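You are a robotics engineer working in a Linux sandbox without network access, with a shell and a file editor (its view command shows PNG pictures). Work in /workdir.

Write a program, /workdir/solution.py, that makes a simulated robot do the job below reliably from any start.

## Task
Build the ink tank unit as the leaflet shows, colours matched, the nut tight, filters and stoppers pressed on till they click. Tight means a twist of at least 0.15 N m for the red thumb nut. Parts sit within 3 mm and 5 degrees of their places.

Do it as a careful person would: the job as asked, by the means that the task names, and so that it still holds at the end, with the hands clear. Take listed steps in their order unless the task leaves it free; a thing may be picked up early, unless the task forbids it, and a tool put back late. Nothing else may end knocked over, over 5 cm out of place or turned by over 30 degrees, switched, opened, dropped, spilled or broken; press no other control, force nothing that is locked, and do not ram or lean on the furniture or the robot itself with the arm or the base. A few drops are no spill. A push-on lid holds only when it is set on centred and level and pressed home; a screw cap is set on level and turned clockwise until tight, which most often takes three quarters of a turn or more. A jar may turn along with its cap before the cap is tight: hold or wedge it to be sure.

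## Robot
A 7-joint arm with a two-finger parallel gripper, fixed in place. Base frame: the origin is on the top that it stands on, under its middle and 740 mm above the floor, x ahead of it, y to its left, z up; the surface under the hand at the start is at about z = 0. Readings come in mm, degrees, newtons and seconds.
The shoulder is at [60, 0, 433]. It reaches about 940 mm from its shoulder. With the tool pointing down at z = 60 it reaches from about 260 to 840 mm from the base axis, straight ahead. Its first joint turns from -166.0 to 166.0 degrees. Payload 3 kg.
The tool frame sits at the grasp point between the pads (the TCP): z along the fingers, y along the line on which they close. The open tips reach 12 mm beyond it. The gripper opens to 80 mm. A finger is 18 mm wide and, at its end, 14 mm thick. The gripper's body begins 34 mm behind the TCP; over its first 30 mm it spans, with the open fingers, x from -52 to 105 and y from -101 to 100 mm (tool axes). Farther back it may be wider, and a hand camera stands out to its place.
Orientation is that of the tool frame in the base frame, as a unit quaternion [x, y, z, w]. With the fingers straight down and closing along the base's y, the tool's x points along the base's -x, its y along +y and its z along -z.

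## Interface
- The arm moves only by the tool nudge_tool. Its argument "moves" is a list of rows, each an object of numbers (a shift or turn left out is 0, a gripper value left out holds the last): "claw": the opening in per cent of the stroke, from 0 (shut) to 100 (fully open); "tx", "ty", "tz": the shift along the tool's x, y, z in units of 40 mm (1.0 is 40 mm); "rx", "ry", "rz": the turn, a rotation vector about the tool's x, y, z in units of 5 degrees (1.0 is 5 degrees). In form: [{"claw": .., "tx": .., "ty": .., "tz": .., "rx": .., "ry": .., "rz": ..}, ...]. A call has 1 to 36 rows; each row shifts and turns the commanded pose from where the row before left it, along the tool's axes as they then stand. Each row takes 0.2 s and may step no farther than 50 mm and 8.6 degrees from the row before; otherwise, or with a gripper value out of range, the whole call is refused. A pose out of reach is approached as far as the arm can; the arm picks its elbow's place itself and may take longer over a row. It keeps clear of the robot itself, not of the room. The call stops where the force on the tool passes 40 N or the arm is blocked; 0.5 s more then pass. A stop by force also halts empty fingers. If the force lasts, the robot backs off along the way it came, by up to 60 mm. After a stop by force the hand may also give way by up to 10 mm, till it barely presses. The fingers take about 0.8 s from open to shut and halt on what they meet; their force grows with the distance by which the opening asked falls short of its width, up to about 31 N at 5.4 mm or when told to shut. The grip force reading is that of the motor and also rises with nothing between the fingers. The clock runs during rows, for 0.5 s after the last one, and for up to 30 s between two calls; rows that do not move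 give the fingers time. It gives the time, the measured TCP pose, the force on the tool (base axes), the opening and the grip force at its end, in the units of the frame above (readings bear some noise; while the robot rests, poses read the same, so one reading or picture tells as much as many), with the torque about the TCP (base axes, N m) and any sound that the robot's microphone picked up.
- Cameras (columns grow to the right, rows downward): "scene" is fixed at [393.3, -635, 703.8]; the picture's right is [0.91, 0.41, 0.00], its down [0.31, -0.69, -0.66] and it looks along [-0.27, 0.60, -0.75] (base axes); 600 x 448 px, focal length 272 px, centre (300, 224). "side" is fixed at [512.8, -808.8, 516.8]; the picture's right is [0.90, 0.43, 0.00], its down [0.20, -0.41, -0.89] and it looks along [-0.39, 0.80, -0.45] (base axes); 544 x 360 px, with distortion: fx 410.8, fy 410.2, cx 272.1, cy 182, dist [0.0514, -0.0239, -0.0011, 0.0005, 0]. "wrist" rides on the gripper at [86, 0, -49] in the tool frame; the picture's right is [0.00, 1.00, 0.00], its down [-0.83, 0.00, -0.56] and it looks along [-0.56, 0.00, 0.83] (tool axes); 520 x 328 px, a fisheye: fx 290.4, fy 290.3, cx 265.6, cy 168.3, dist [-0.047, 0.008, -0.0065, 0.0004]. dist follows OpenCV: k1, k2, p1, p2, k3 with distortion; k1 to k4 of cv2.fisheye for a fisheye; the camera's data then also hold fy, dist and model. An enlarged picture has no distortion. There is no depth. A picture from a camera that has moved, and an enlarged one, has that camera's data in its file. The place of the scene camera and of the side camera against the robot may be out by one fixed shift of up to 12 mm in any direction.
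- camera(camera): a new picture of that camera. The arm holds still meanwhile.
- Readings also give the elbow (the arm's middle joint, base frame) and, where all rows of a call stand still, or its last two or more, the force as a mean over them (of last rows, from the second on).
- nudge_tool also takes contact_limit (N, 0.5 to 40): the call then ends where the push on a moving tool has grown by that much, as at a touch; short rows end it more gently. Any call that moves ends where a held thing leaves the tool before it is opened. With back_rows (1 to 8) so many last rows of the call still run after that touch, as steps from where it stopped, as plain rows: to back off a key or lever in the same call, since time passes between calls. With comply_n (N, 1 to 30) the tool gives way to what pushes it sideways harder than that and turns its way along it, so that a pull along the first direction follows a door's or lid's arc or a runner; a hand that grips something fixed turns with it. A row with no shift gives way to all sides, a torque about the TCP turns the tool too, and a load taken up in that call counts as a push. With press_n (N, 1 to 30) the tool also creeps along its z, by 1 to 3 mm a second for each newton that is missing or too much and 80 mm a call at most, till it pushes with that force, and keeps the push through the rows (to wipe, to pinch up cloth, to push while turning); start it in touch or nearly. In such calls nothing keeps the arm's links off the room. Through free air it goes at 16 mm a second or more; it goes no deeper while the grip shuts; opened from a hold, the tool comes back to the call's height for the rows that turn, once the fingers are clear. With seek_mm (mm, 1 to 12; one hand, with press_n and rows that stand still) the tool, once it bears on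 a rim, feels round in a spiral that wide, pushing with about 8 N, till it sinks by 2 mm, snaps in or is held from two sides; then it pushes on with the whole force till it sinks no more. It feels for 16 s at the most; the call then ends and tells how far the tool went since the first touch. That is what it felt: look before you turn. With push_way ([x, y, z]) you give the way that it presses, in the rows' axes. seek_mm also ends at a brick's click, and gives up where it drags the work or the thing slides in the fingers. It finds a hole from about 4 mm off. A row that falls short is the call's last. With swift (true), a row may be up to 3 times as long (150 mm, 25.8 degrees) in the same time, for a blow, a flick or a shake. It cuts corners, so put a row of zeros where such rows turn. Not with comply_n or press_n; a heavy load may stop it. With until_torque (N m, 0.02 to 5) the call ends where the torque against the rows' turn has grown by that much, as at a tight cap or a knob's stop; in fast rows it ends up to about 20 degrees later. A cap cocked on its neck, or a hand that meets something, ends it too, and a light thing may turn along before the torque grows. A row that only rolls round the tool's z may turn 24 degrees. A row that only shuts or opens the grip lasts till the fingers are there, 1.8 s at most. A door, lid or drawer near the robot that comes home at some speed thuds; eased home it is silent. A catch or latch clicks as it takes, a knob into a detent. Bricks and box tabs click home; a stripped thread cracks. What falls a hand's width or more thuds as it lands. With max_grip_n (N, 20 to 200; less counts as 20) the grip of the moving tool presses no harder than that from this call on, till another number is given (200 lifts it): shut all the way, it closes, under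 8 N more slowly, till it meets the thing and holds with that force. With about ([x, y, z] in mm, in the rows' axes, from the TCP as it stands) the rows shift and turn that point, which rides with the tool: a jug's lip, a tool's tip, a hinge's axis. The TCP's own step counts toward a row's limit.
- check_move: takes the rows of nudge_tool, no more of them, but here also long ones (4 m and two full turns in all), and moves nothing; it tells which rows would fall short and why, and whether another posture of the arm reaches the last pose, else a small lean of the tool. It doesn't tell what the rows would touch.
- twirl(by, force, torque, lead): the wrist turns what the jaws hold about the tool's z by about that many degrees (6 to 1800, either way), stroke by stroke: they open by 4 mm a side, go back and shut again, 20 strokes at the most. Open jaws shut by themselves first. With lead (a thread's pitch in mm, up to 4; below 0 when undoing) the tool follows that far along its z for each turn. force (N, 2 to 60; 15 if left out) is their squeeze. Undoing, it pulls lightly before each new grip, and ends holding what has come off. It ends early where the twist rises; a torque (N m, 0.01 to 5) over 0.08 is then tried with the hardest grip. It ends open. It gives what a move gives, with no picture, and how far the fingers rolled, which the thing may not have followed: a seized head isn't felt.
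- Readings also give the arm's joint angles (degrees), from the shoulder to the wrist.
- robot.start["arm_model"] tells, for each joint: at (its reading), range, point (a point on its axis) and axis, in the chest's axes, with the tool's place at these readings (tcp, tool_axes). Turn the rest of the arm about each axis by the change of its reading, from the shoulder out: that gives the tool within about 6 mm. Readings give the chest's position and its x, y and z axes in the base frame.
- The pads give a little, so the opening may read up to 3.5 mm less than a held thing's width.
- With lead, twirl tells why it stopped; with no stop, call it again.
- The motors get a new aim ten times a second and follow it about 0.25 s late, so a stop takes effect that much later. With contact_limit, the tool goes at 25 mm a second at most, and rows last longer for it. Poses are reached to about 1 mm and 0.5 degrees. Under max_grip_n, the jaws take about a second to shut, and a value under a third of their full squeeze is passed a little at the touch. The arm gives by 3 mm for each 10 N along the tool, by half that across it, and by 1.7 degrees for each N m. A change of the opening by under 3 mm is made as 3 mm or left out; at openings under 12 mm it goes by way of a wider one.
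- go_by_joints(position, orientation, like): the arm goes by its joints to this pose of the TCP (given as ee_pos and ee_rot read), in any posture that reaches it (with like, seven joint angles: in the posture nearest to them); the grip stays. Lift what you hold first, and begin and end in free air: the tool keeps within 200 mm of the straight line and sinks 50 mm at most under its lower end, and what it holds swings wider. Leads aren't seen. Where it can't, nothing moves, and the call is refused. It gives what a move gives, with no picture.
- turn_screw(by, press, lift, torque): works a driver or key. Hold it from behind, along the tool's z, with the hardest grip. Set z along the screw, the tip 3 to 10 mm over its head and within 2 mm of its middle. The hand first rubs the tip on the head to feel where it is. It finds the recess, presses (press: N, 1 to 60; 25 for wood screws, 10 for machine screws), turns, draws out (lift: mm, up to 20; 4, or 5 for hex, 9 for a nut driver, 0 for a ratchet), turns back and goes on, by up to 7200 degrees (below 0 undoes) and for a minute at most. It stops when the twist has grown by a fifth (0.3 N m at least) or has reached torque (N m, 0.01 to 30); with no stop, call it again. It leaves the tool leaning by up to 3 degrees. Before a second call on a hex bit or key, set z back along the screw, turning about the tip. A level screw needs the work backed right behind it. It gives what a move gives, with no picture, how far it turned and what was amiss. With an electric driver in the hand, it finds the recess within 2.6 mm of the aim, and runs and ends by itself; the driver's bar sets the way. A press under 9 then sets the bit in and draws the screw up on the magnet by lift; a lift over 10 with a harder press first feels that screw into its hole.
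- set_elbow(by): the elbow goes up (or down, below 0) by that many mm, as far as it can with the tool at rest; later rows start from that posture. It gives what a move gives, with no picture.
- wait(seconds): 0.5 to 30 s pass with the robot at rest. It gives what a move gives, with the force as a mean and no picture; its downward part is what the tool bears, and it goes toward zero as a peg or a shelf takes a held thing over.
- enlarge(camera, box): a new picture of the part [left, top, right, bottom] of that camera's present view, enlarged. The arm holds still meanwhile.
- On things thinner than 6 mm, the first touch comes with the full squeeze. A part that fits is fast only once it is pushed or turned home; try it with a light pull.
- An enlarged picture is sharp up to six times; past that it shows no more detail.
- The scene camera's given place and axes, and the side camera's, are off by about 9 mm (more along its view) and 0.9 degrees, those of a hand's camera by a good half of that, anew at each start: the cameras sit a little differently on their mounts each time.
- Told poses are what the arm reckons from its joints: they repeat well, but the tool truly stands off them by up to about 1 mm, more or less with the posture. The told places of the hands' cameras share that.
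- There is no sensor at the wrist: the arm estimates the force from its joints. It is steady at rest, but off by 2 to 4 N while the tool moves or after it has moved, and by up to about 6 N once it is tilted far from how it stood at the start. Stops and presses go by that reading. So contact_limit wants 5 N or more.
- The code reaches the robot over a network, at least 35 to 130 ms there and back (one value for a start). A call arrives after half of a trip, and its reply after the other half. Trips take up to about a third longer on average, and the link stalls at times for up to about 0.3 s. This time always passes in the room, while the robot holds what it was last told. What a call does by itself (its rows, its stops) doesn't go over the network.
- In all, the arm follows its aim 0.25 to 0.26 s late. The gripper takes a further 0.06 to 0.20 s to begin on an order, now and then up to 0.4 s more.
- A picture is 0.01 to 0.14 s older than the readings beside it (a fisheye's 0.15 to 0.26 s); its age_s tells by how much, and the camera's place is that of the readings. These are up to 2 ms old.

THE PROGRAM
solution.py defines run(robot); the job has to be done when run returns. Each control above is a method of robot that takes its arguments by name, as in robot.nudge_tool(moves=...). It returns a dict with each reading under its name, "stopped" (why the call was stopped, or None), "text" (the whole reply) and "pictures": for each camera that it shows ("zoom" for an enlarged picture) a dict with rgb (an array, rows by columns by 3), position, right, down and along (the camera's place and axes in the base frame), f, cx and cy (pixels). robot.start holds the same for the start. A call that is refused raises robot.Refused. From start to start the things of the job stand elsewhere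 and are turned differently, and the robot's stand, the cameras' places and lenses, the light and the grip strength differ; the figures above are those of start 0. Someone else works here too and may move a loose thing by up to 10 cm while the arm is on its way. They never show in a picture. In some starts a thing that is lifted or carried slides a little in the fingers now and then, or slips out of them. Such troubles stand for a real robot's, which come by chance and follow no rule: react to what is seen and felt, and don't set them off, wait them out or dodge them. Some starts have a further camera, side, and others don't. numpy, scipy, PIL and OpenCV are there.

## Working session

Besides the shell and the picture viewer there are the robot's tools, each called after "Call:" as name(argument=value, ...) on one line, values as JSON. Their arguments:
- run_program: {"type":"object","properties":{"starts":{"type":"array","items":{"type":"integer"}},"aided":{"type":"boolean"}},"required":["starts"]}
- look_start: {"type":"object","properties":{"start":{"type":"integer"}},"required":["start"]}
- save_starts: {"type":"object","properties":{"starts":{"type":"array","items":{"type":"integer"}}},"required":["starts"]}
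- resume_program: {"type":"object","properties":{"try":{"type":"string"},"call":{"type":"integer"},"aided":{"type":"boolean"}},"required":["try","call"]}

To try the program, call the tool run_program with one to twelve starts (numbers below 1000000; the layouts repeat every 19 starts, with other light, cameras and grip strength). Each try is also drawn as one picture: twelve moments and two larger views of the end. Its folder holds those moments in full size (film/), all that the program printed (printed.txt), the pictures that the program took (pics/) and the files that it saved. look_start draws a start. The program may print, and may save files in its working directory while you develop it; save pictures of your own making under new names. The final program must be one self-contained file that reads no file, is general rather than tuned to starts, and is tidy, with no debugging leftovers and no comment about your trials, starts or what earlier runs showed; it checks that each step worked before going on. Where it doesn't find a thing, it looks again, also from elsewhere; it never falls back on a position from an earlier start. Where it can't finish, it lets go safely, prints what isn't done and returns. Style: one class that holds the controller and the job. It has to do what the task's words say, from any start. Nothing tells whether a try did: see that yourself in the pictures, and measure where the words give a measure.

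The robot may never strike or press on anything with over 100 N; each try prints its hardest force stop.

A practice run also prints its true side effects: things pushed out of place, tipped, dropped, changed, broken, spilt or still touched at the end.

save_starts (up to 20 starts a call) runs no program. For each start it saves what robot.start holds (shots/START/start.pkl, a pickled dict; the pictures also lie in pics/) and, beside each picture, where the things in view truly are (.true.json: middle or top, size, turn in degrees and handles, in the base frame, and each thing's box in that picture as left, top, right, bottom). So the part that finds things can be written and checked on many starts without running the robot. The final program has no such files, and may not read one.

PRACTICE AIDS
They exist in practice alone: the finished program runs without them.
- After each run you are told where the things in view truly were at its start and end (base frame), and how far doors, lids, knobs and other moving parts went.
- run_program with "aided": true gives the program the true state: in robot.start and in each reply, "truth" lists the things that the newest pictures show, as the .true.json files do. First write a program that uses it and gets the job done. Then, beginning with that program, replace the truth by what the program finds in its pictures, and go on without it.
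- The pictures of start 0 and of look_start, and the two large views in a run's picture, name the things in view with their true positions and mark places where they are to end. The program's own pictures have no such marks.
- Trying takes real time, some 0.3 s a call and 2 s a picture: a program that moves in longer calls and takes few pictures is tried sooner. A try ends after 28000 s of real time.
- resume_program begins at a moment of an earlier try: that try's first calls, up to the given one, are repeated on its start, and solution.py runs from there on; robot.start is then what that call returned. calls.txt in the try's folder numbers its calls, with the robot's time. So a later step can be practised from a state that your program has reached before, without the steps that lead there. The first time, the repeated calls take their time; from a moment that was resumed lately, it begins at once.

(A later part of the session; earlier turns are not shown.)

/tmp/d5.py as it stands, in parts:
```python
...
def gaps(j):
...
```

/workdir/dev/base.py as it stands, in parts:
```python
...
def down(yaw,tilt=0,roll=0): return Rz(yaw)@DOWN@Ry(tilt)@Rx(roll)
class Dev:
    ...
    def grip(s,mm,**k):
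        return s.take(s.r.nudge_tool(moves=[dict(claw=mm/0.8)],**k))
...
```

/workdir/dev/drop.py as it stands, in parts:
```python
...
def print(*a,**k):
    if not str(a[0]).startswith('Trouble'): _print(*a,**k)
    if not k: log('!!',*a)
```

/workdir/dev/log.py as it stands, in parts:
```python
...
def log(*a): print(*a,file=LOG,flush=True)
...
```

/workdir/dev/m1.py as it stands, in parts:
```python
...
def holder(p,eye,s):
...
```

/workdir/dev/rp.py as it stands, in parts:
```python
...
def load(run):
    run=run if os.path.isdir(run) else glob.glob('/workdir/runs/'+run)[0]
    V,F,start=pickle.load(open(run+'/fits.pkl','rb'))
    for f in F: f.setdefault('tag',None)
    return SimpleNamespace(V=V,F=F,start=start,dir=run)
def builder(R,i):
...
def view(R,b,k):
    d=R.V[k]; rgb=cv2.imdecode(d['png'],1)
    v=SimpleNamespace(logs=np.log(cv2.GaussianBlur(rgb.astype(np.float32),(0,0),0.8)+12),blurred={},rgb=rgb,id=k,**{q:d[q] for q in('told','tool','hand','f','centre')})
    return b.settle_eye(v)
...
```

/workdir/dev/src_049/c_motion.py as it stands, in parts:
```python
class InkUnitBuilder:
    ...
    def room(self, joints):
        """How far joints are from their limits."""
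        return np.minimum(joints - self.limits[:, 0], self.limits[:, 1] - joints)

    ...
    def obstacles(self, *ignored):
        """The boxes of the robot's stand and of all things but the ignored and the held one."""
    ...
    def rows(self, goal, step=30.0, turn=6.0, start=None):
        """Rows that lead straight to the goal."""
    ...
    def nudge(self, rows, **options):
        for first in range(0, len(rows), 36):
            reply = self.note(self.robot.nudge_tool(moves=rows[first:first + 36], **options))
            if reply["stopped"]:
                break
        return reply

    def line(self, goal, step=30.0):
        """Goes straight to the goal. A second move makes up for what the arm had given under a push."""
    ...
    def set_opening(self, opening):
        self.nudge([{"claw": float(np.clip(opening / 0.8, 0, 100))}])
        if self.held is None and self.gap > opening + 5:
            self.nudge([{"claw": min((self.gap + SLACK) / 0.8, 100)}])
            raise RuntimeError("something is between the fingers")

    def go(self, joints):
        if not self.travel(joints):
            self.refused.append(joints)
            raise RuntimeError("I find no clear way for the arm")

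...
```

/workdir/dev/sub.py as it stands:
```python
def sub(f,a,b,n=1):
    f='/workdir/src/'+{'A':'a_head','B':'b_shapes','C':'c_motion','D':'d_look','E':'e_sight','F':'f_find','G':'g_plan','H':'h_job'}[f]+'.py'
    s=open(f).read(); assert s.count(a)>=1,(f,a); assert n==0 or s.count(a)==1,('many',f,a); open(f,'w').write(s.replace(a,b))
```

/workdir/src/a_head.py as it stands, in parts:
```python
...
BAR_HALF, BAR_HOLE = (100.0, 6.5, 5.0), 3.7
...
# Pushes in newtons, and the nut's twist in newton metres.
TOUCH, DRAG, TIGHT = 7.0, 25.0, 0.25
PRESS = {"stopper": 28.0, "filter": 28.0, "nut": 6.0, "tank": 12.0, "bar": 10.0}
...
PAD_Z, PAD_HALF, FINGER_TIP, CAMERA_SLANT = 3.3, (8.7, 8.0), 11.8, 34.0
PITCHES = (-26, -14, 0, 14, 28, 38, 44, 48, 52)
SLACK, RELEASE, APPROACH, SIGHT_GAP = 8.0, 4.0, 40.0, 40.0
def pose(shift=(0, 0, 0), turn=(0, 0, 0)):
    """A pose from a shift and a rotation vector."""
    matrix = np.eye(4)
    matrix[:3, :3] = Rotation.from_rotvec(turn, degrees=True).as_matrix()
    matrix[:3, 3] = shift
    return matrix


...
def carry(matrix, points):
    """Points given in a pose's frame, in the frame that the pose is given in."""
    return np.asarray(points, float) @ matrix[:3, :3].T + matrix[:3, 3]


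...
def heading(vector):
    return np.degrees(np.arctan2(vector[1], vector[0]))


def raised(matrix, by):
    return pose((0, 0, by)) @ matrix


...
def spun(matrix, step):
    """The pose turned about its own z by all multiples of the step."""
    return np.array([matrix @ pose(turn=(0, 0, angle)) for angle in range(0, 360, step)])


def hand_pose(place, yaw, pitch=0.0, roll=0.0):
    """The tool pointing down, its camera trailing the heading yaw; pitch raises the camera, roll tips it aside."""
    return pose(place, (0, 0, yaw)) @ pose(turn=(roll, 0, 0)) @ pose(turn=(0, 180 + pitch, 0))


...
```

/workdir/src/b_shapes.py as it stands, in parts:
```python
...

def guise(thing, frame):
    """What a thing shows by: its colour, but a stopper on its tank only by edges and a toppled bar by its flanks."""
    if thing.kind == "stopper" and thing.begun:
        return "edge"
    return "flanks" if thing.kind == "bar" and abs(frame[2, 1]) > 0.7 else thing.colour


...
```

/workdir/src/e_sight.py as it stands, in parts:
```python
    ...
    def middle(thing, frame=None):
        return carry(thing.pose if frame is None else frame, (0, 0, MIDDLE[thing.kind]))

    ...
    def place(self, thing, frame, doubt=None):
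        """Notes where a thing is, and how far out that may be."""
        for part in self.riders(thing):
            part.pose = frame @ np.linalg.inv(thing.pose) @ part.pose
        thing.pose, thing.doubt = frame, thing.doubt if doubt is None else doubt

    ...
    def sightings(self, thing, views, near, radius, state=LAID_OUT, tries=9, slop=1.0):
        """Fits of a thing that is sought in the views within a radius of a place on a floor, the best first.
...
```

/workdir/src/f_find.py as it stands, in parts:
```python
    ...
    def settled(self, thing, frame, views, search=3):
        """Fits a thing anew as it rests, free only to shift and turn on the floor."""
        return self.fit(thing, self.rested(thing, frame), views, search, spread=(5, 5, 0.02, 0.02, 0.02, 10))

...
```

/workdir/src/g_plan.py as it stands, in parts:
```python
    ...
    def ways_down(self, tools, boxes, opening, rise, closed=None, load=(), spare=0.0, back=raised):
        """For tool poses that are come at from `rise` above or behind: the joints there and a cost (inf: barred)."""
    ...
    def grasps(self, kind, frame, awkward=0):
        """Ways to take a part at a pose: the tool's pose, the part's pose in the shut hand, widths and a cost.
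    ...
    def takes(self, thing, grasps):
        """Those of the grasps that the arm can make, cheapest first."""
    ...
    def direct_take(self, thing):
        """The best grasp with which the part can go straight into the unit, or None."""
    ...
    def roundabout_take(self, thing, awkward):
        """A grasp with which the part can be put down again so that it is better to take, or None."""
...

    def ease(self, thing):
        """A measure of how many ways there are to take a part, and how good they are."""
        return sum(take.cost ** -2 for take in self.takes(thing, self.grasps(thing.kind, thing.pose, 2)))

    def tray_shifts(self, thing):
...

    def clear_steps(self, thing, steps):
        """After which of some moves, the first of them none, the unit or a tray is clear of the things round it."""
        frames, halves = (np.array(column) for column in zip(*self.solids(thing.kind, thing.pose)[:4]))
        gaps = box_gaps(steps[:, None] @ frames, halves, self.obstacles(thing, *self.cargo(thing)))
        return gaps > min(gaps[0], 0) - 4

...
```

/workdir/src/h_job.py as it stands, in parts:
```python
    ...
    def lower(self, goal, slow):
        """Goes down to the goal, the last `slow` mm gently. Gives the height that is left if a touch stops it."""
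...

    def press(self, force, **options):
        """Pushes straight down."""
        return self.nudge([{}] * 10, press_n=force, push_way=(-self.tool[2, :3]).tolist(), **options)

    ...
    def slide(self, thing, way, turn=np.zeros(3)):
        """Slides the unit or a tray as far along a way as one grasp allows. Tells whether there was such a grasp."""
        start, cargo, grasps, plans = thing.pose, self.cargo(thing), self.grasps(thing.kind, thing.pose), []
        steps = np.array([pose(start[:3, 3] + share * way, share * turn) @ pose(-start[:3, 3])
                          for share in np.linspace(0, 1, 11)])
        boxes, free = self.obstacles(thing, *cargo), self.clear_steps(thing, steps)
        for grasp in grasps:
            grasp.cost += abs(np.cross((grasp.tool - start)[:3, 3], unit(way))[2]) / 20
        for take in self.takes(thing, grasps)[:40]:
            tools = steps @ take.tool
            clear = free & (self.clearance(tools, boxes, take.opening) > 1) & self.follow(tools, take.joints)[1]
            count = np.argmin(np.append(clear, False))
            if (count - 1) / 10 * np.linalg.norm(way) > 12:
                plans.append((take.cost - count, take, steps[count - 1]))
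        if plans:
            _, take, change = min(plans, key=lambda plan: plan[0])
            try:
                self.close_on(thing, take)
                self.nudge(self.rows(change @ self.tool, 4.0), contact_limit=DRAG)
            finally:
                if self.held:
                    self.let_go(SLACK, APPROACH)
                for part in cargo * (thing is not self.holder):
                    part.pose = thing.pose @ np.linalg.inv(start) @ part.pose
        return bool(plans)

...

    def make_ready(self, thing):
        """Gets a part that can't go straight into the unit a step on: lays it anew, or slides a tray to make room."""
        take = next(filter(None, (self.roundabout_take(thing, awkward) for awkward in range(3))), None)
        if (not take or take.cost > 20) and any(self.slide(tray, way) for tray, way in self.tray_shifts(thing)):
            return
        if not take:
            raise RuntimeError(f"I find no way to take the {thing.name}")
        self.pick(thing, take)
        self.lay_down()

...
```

```bash
cd /workdir; python3 - <<'E'
import sys; sys.path.insert(0,'dev')
from sub import *
sub('A','''TOUCH, DRAG, TIGHT = 7.0, 25.0, 0.25''','''TOUCH, SLIDE, DRAG, TIGHT = 7.0, 25.0, 5.0, 0.25''')
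sub('H','contact_limit=DRAG','contact_limit=SLIDE')
sub('B','''    return "flanks" if thing.kind == "bar" and abs(frame[2, 1]) > 0.7 else thing.colour
''','''    return "flanks" if toppled(thing, frame) else thing.colour
''')
sub('B','''def guise(thing, frame):''','''def toppled(thing, frame):
    """Whether a thing is the bar and lies on its flank."""
    return thing.kind == "bar" and abs(frame[2, 1]) > 0.7


def guise(thing, frame):''')
sub('G','''    def ease(self, thing):
        """A measure of how many ways there are to take a part, and how good they are."""
        return sum(take.cost ** -2 for take in self.takes(thing, self.grasps(thing.kind, thing.pose, 2)))
''','''    def ease(self, thing, awkward=2):
        """A measure of how many ways there are to take a part, and how good they are."""
        return sum(take.cost ** -2 for take in self.takes(thing, self.grasps(thing.kind, thing.pose, awkward)))

    def dragging(self, bar):
        """The best way to drag the bar, under the edge of the shut fingers, towards where it can be taken, or None.

        A toppled bar is dragged crosswise from near its leading edge, which tips it back.
        """
        start, boxes, tipping, plans = bar.pose, self.obstacles(bar), toppled(bar, bar.pose), []
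        crosswise = spun(pose(turn=(0, 0, heading(start[:3, 0]) + 90)), 180 if tipping else 30)
        hands = np.array([turn @ hand_pose((0, 0, 0), 0, pitch) @ pose((np.sign(pitch) * PAD_HALF[0], 0, -FINGER_TIP))
                          for turn in crosswise for pitch in PITCHES if abs(pitch) > 20 * tipping])
        for way in crosswise[:, :3, 0]:
            steps, promise = np.array([pose(far * way) for far in range(0, 121, 5)]), 0.0
            free = np.logical_and.accumulate(self.clear_steps(bar, steps, 2.0))
            for index in np.flatnonzero(free)[8::8] * (not tipping):
                bar.pose = steps[index] @ start
                promise = max(promise, self.ease(bar, 0) / max(index, 1))
            bar.pose, shift = start, steps[4 if tipping else 8]
            if promise or tipping and free[2]:
                tools = pose(start[:3, 3] + (0, 0, BAR_HALF[2 - tipping]) + 2 * tipping * way) @ hands
                joints, costs = self.ways_down(tools, boxes, 0, APPROACH)
                costs += self.ways_down(shift @ tools, boxes, 0, APPROACH)[1] - 3 * np.log(promise or 1)
                plans += [SimpleNamespace(tool=tools[index], joints=joints[index], shift=shift, cost=costs[index])
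                          for index in np.flatnonzero(costs < np.inf)]
        return min(plans, key=lambda plan: plan.cost, default=None)
''')
sub('G','''            for index in np.flatnonzero(free)[8::8] * (not tipping):
                bar.pose = steps[index] @ start
                promise = max(promise, self.ease(bar, 0) / max(index, 1))
''','''            for index in [] if tipping else np.flatnonzero(free)[8::8]:
                bar.pose = steps[index] @ start
                promise = max(promise, self.ease(bar, 0) / index)
''')
sub('G','''    def clear_steps(self, thing, steps):
        """After which of some moves, the first of them none, the unit or a tray is clear of the things round it."""''','''    def clear_steps(self, thing, steps, graze=4.0):
        """After which of some moves, the first of them none, a thing is clear of those round it, but for a graze."""''')
sub('G','return gaps > min(gaps[0], 0) - 4','return gaps > min(gaps[0], 0) - graze')
sub('B','return thing.kind == "bar" and abs(frame[2, 1]) > 0.7','return thing.kind == "bar" and bool(abs(frame[2, 1]) > 0.7)')
sub('H','''    def press(self, force, **options):
        """Pushes straight down."""
        return self.nudge([{}] * 10, press_n''','''    def press(self, force, rows=({},) * 10, **options):
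        """Pushes straight down."""
        return self.nudge(list(rows), press_n''')
sub('H','''    def make_ready(self, thing):
        """Gets a part that can't go straight into the unit a step on: lays it anew, or slides a tray to make room."""
        take = next(filter(None, (self.roundabout_take(thing, awkward) for awkward in range(3))), None)
''','''    def drag(self, bar):
        """Drags the bar a little way with a light press on its top. Tells whether there was a way to."""
        plan = self.dragging(bar)
        if plan:
            self.set_opening(0)
            self.go(plan.joints)
            self.line(raised(plan.tool, APPROACH - 10))
            self.lower(raised(plan.tool, -4.0), 8.0)
            self.place(bar, plan.shift @ bar.pose, 5.0)
            self.press(DRAG, self.rows(plan.shift @ self.tool, 2.0))
            self.line(raised(self.tool, APPROACH), 10.0)
        return plan is not None

    def make_ready(self, thing):
        """Gets a part that can't go straight into the unit a step on: lays it anew, drags it, or slides a tray away."""
        take = next(filter(None, (self.roundabout_take(thing, awkward) for awkward in range(3))), None)
        if thing.kind == "bar" and (not take or toppled(thing, thing.pose)) and self.drag(thing):
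            return
''')
E
cat > /tmp/t3.py <<'E'
import sys,time,re; sys.path.insert(0,'/workdir/dev')
from rp import *
for run,i in (('049_start109',218),('049_start118',170),('049_start119',226),('049_start106',206)):
    R=load(run); b=builder(R,i); t=b.things['clamp bar']; f=R.F[i]
    if f['fn']=='sightings':
        V=[view(R,b,k) for k in f['views']]; b.place(t,b.settled(t,b.sightings(t,V,*f['args'],1)[0].pose,V).pose,0.5)
    for n in range(4):
        k=b.direct_take(t)
        if k: print(' direct',k.cost); break
        k=next(filter(None,(b.roundabout_take(t,a) for a in range(3))),None)
        if k: print(' roundabout',k.cost)
        t0=time.time(); p=b.dragging(t); print(run,b.middle(t),p and (p.cost,p.shift[:3,3],p.tool[:3,2].round(2).tolist()),time.time()-t0)
        if not p or toppled(t,t.pose): break
        t.pose=p.shift@t.pose
R=load('049_start115'); b=builder(R,188); k=b.direct_take(b.things['clamp bar']); print(k and (k.cost,k.grip[:3,2].round(2).tolist()))
E
python3 /tmp/t3.py
```

```text
049_start109 [410.4  55.4  12.4] (np.float64(23.07964582994424), array([30.9, 25.4,  0. ]), [-0.36, -0.3, -0.88]) 1.1764562129974365
 roundabout 17.593446750429415
049_start109 [441.3  80.8  12.4] (np.float64(17.679136243042695), array([14.1, 37.4,  0. ]), [-0.36, -0.3, -0.88]) 1.2244744300842285
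 roundabout 5.3309706785564535
049_start109 [455.4 118.2  12.4] (np.float64(21.339449246975004), array([ 25.4, -30.9,   0. ]), [-0.36, -0.3, -0.88]) 1.137326955795288
 direct 8.879990496377868
049_start118 [347.  338.9  10.7] None 0.6717991828918457
049_start119 [780.8 447.5  11.3] None 0.5131442546844482
 roundabout 14.572553352942236
049_start106 [346.9 258.4  14.4] (np.float64(4.113572189441506), array([17.5,  9.7,  0. ]), [-0.54, -0.3, -0.79]) 0.061495065689086914
(np.float64(4.999472434110906), [0.04, 0.0, -1.0])
```

```bash
cd /workdir; cat > /tmp/t5.py <<'E'
import sys,time,re; sys.path.insert(0,'/workdir/dev')
from rp import *
for run,i in (('049_start118',170),('049_start119',226)):
    R=load(run); b=builder(R,i); bar=b.things['clamp bar']; start=bar.pose
    print(run,carry(np.linalg.inv(b.holder.pose),start[:3,3]),heading(start[:3,0]))
    for way in spun(pose(turn=(0, 0, heading(start[:3, 0]) + 90)),30)[:,:3,0]:
        steps=np.array([pose(far * way) for far in range(0, 121, 5)])
        free = np.logical_and.accumulate(b.clear_steps(bar, steps, 2.0)); e=[]
        for k in (4,8,12,16,24):
            bar.pose=steps[k]@start; e.append(round(b.ease(bar,0),3))
        bar.pose=start
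        print(round(heading(way)),(free.sum()-1)*5,e)
E
python3 /tmp/t5.py | sed 's/np.float64//g'
```

```text
049_start118 [-53.4  73.4  11.3] 15.050660130233005
105 70 [0, 0, 0, 0, 0]
135 50 [0, 0, 0, 0, 0]
165 35 [0, 0, 0, (0.003), (0.132)]
-165 35 [0, 0, 0, 0, (0.104)]
-135 15 [0, 0, 0, 0, 0]
-105 10 [0, 0, 0, 0, 0]
-75 10 [0, 0, 0, 0, 0]
-45 15 [0, 0, 0, 0, 0]
-15 55 [0, 0, 0, 0, 0]
15 105 [0, 0, 0, 0, 0]
45 120 [0, 0, 0, 0, 0]
75 80 [0, 0, 0, 0, 0]
049_start119 [-368.1   23.3   11.2] 135.40999428736941
-135 30 [0, 0, 0, (0.251), (0.427)]
-105 35 [0, 0, 0, 0, (0.163)]
-75 65 [0, 0, 0, 0, 0]
-45 70 [0, 0, 0, 0, 0]
-15 80 [0, 0, 0, 0, 0]
15 60 [0, 0, 0, 0, 0]
45 55 [0, 0, 0, 0, 0]
75 60 [0, 0, 0, 0, 0]
105 35 [0, 0, 0, 0, 0]
135 30 [0, 0, 0, 0, 0]
165 35 [0, 0, 0, 0, (0.214)]
-165 35 [0, 0, 0, (0.198), (0.291)]
```

```bash
cd /workdir && ls && cat mk.sh && wc -l src/* dev/solution_050.py && diff -r src dev/src_049 | head -400
```

```text
__pycache__
dev
mk.sh
pics
runs
shots
solution.py
src
start0
truth.py
#!/bin/bash
cd /workdir; cat src/[a-y]_*.py "$@" > solution.py; python3 -m py_compile solution.py
   209 src/a_head.py
   252 src/b_shapes.py
   330 src/c_motion.py
    49 src/d_look.py
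   278 src/e_sight.py
   177 src/f_find.py
   325 src/g_plan.py
   397 src/h_job.py
  1944 dev/solution_050.py
  3961 total
diff -r src/a_head.py dev/src_049/a_head.py
53,54d52
< # How a thing may rest: as it was laid out, also fallen over, or leaning steeply on something.
< LAID_OUT, FALLEN, LEANING = range(3)
68c66
< TOUCH, SLIDE, DRAG, TIGHT = 7.0, 25.0, 5.0, 0.25
---
> TOUCH, DRAG, TIGHT = 7.0, 25.0, 0.25
diff -r src/b_shapes.py dev/src_049/b_shapes.py
73c73
<     up, down, front = (0, 0, 1), (0, 0, -1), (0, -1, 0)
---
>     up, front = (0, 0, 1), (0, -1, 0)
75c75
<         return [lathed(colour, *TURNED[kind][0]), patch("dark", ring(3, 15), up), patch("dark", ring(3, 0), down)]
---
>         return [lathed(colour, *TURNED[kind][0]), patch("dark", ring(3, 15), up), patch("dark", ring(3, 0), (0, 0, -1))]
81,83d80
<         if colour == "flanks":
<             return [patch("white", product((0.5 - x, x - 0.5), [side * y], (0.1 - z, z - 0.1)), (0, side, 0))
<                     for side in (-1, 1)]
102c99
<         top, face = TANK_HEIGHT + PORT_HEIGHT, [(0.5 - half, half - 0.5) for half in TANK_HALF]
---
>         top = TANK_HEIGHT + PORT_HEIGHT
104c101
<                 patch("edge", product(*face, [TANK_HEIGHT - 0.5]), up), patch("edge", product(*face, [0.5]), down),
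---
>                 patch("edge", product(*((0.5 - half, half - 0.5) for half in TANK_HALF), [TANK_HEIGHT - 0.5]), up),
125,136d121
< def toppled(thing, frame):
<     """Whether a thing is the bar and lies on its flank."""
<     return thing.kind == "bar" and bool(abs(frame[2, 1]) > 0.7)
< 
< 
< def guise(thing, frame):
<     """What a thing shows by: its colour, but a stopper on its tank only by edges and a toppled bar by its flanks."""
<     if thing.kind == "stopper" and thing.begun:
<         return "edge"
<     return "flanks" if toppled(thing, frame) else thing.colour
< 
< 
175c160
<     eye, parts = carry(np.linalg.inv(frame), view.eye[:3, 3]), pieces(thing.kind, guise(thing, frame))
---
>     eye, parts = carry(np.linalg.inv(frame), view.eye[:3, 3]), pieces(thing.kind, thing.colour)
diff -r src/e_sight.py dev/src_049/e_sight.py
112,113c112,113
<         return SimpleNamespace(pose=frame, share=share, evidence=(share - 0.4) * np.sqrt(len(hits)), points=len(hits),
<                                views=len(shown), mount=(state[6:12], np.linalg.inv(np.linalg.inv(normal)[6:12, 6:12])))
---
>         return SimpleNamespace(pose=frame, share=share, evidence=(share - 0.4) * np.sqrt(len(hits)), views=len(shown),
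>                                mount=(state[6:12], np.linalg.inv(np.linalg.inv(normal)[6:12, 6:12])))
116c116
<     def attitudes(kind, state, floor):
---
>     def attitudes(kind, fallen, floor):
121c121
<         lying, step, fallen = (0, 90, 0), YAW_STEP.get(kind, 20), state == FALLEN
---
>         lying, step = (0, 90, 0), YAW_STEP.get(kind, 20)
129,133c129,131
<             axes = np.array([(0, 1, 0), (0, -1, 0), (1, 0, 0), (-1, 0, 0)])
<             rests = [((0, 0, 0), MIDDLE[kind], 360)]
<             rests += [(90 * axis, TANK_HALF[abs(axis[0])], 360) for axis in axes] * fallen
<             if state == LEANING:
<                 rests = [(slope * axis, 44, 360) for axis in axes for slope in (25, 45, 65, 115, 135, 155)]
---
>             sides = [((0, way, 0), TANK_HALF[0], 360) for way in (90, -90)]
>             sides += [((way, 0, 0), TANK_HALF[1], 360) for way in (90, -90)]
>             rests = [((0, 0, 0), MIDDLE[kind], 360)] + sides * fallen
135c133
<             rests = [((0, 0, 0), WOOD_TOP - 1, 180)] + [((0, 0, 0), BAR_HALF[2], 180), ((90, 0, 0), 9, 180)] * fallen
---
>             rests = [((0, 0, 0), WOOD_TOP - 1, 180)] + [((0, 0, 0), BAR_HALF[2], 180)] * fallen
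141c139
<     def guesses(self, thing, view, near, radius, state):
---
>     def guesses(self, thing, view, near, radius, fallen):
145c143
<         attitudes = self.attitudes(thing.kind, state, max(near[2], TRAY_FLOOR / 2))
---
>         attitudes = self.attitudes(thing.kind, fallen, max(near[2], TRAY_FLOOR / 2))
205,212c203
<     def right_way_round(self, tank, frame, views, slop):
<         """Of the fits of a tank's four poses with the same outline, the one that best explains its ports and label."""
<         middle = pose((0, 0, MIDDLE["tank"]))
<         flips = [frame @ middle @ pose(turn=turn) @ np.linalg.inv(middle) for turn in 180 * np.eye(4, 3)]
<         return max((self.fit(tank, flip, views, 3, slop=slop) for flip in flips),
<                    key=lambda fit: (fit.share - SEEN) * fit.points)
< 
<     def sightings(self, thing, views, near, radius, state=LAID_OUT, tries=9, slop=1.0):
---
>     def sightings(self, thing, views, near, radius, fallen=False, tries=9, slop=1.0):
215c206
<         Where a fallen tank fits only poorly, it is also sought leaning.
---
>         A thing that may have fallen may also lie on its side or lean on something.
217c208
<         guesses = [(*guess, view) for view in views for guess in self.guesses(thing, view, near, radius, state)]
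---
>         guesses = [(*guess, view) for view in views for guess in self.guesses(thing, view, near, radius, fallen)]
227c218
<         if self.riders(thing) or state == LEANING and thing.pose is not None:
---
>         if self.riders(thing):
232c223
<         if state == LEANING or state == FALLEN and thing.kind in ("tank", "bar") and len(views) > 1:
---
>         if fallen and thing.kind in ("tank", "bar") and len(views) > 1:
239,244d229
<         if state == LEANING and fits:
<             fits = [self.right_way_round(thing, best_of(fits).pose, views, slop)]
<         if state == FALLEN and thing.kind == "tank" and fits and best_of(fits).share < SEEN + 0.2:
<             spot = self.middle(thing, best_of(fits).pose)[:2]
<             for floor in {0, near[2]}:
<                 fits += self.sightings(thing, views, np.append(spot, floor), 45, LEANING, 20, slop)
diff -r src/f_find.py dev/src_049/f_find.py
114c114
<                 fits = self.sightings(thing, views, ground, 60 if thing is self.holder else 25, FALLEN, slop=0.6)
---
>                 fits = self.sightings(thing, views, ground, 60 if thing is self.holder else 25, fallen=True, slop=0.6)
148,149c148,149
<                 fits = self.sightings(thing, views, ground, 1000, FALLEN, tries=tries)
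<                 fits += [fit for top in tops for fit in self.sightings(thing, views, top, 120, FALLEN, tries=4)]
---
>                 fits = self.sightings(thing, views, ground, 1000, fallen=True, tries=tries)
>                 fits += [fit for top in tops for fit in self.sightings(thing, views, top, 120, fallen=True, tries=4)]
diff -r src/g_plan.py dev/src_049/g_plan.py
144,148c144,146
<         """Whether a part that lies so in the hand can be set in. A bar that is tilted up to the camera hides the unit."""
<         if kind == "bar":
<             return abs(grip[1, 1]) > 0.99 and lean_of(grip) < 25 and grip[0, 2] > -0.11
<         if kind == "tank":
<             return abs(grip[1, 1]) > 0.99 and lean_of(grip) < 47
---
>         """Whether a part that lies so in the hand can be set into the unit."""
>         if kind in ("tank", "bar"):
>             return abs(grip[1, 1]) > 0.99 and lean_of(grip) < (47 if kind == "tank" else 25)
258c256
<     def ease(self, thing, awkward=2):
---
>     def ease(self, thing):
260,284c258
<         return sum(take.cost ** -2 for take in self.takes(thing, self.grasps(thing.kind, thing.pose, awkward)))
< 
<     def dragging(self, bar):
<         """The best way to drag the bar, under the edge of the shut fingers, towards where it can be taken, or None.
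< 
<         A toppled bar is dragged crosswise from near its leading edge, which tips it back.
<         """
<         start, boxes, tipping, plans = bar.pose, self.obstacles(bar), toppled(bar, bar.pose), []
<         crosswise = spun(pose(turn=(0, 0, heading(start[:3, 0]) + 90)), 180 if tipping else 30)
<         hands = np.array([turn @ hand_pose((0, 0, 0), 0, pitch) @ pose((np.sign(pitch) * PAD_HALF[0], 0, -FINGER_TIP))
<                           for turn in crosswise for pitch in PITCHES if abs(pitch) > 20 * tipping])
<         for way in crosswise[:, :3, 0]:
<             steps, promise = np.array([pose(far * way) for far in range(0, 121, 5)]), 0.0
<             free = np.logical_and.accumulate(self.clear_steps(bar, steps, 2.0))
<             for index in [] if tipping else np.flatnonzero(free)[8::8]:
<                 bar.pose = steps[index] @ start
<                 promise = max(promise, self.ease(bar, 0) / index)
<             bar.pose, shift = start, steps[4 if tipping else 8]
<             if promise or tipping and free[2]:
<                 tools = pose(start[:3, 3] + (0, 0, BAR_HALF[2 - tipping]) + 2 * tipping * way) @ hands
<                 joints, costs = self.ways_down(tools, boxes, 0, APPROACH)
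<                 costs += self.ways_down(shift @ tools, boxes, 0, APPROACH)[1] - 3 * np.log(promise or 1)
<                 plans += [SimpleNamespace(tool=tools[index], joints=joints[index], shift=shift, cost=costs[index])
<                           for index in np.flatnonzero(costs < np.inf)]
<         return min(plans, key=lambda plan: plan.cost, default=None)
---
>         return sum(take.cost ** -2 for take in self.takes(thing, self.grasps(thing.kind, thing.pose, 2)))
300,301c274,275
<     def clear_steps(self, thing, steps, graze=4.0):
<         """After which of some moves, the first of them none, a thing is clear of those round it, but for a graze."""
---
>     def clear_steps(self, thing, steps):
>         """After which of some moves, the first of them none, the unit or a tray is clear of the things round it."""
304c278
<         return gaps > min(gaps[0], 0) - graze
---
>         return gaps > min(gaps[0], 0) - 4
diff -r src/h_job.py dev/src_049/h_job.py
14c14
<     def press(self, force, rows=({},) * 10, **options):
---
>     def press(self, force, **options):
16c16
<         return self.nudge(list(rows), press_n=force, push_way=(-self.tool[2, :3]).tolist(), **options)
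---
>         return self.nudge([{}] * 10, press_n=force, push_way=(-self.tool[2, :3]).tolist(), **options)
127c127
<                 self.nudge(self.rows(change @ self.tool, 4.0), contact_limit=SLIDE)
---
>                 self.nudge(self.rows(change @ self.tool, 4.0), contact_limit=DRAG)
148,160d147
<     def drag(self, bar):
<         """Drags the bar a little way with a light press on its top. Tells whether there was a way to."""
<         plan = self.dragging(bar)
<         if plan:
<             self.set_opening(0)
<             self.go(plan.joints)
<             self.line(raised(plan.tool, APPROACH - 10))
<             self.lower(raised(plan.tool, -4.0), 8.0)
<             self.place(bar, plan.shift @ bar.pose, 5.0)
<             self.press(DRAG, self.rows(plan.shift @ self.tool, 2.0))
<             self.line(raised(self.tool, APPROACH), 10.0)
<         return plan is not None
< 
162c149
<         """Gets a part that can't go straight into the unit a step on: lays it anew, drags it, or slides a tray away."""
---
>         """Gets a part that can't go straight into the unit a step on: lays it anew, or slides a tray to make room."""
164,165d150
<         if thing.kind == "bar" and (not take or toppled(thing, thing.pose)) and self.drag(thing):
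<             return
244c229
<         if fit.share < SEEN + (0.08 if thing.kind == "stopper" else -0.05) or height is None:
---
>         if fit.share < SEEN - 0.05 or height is None:
```

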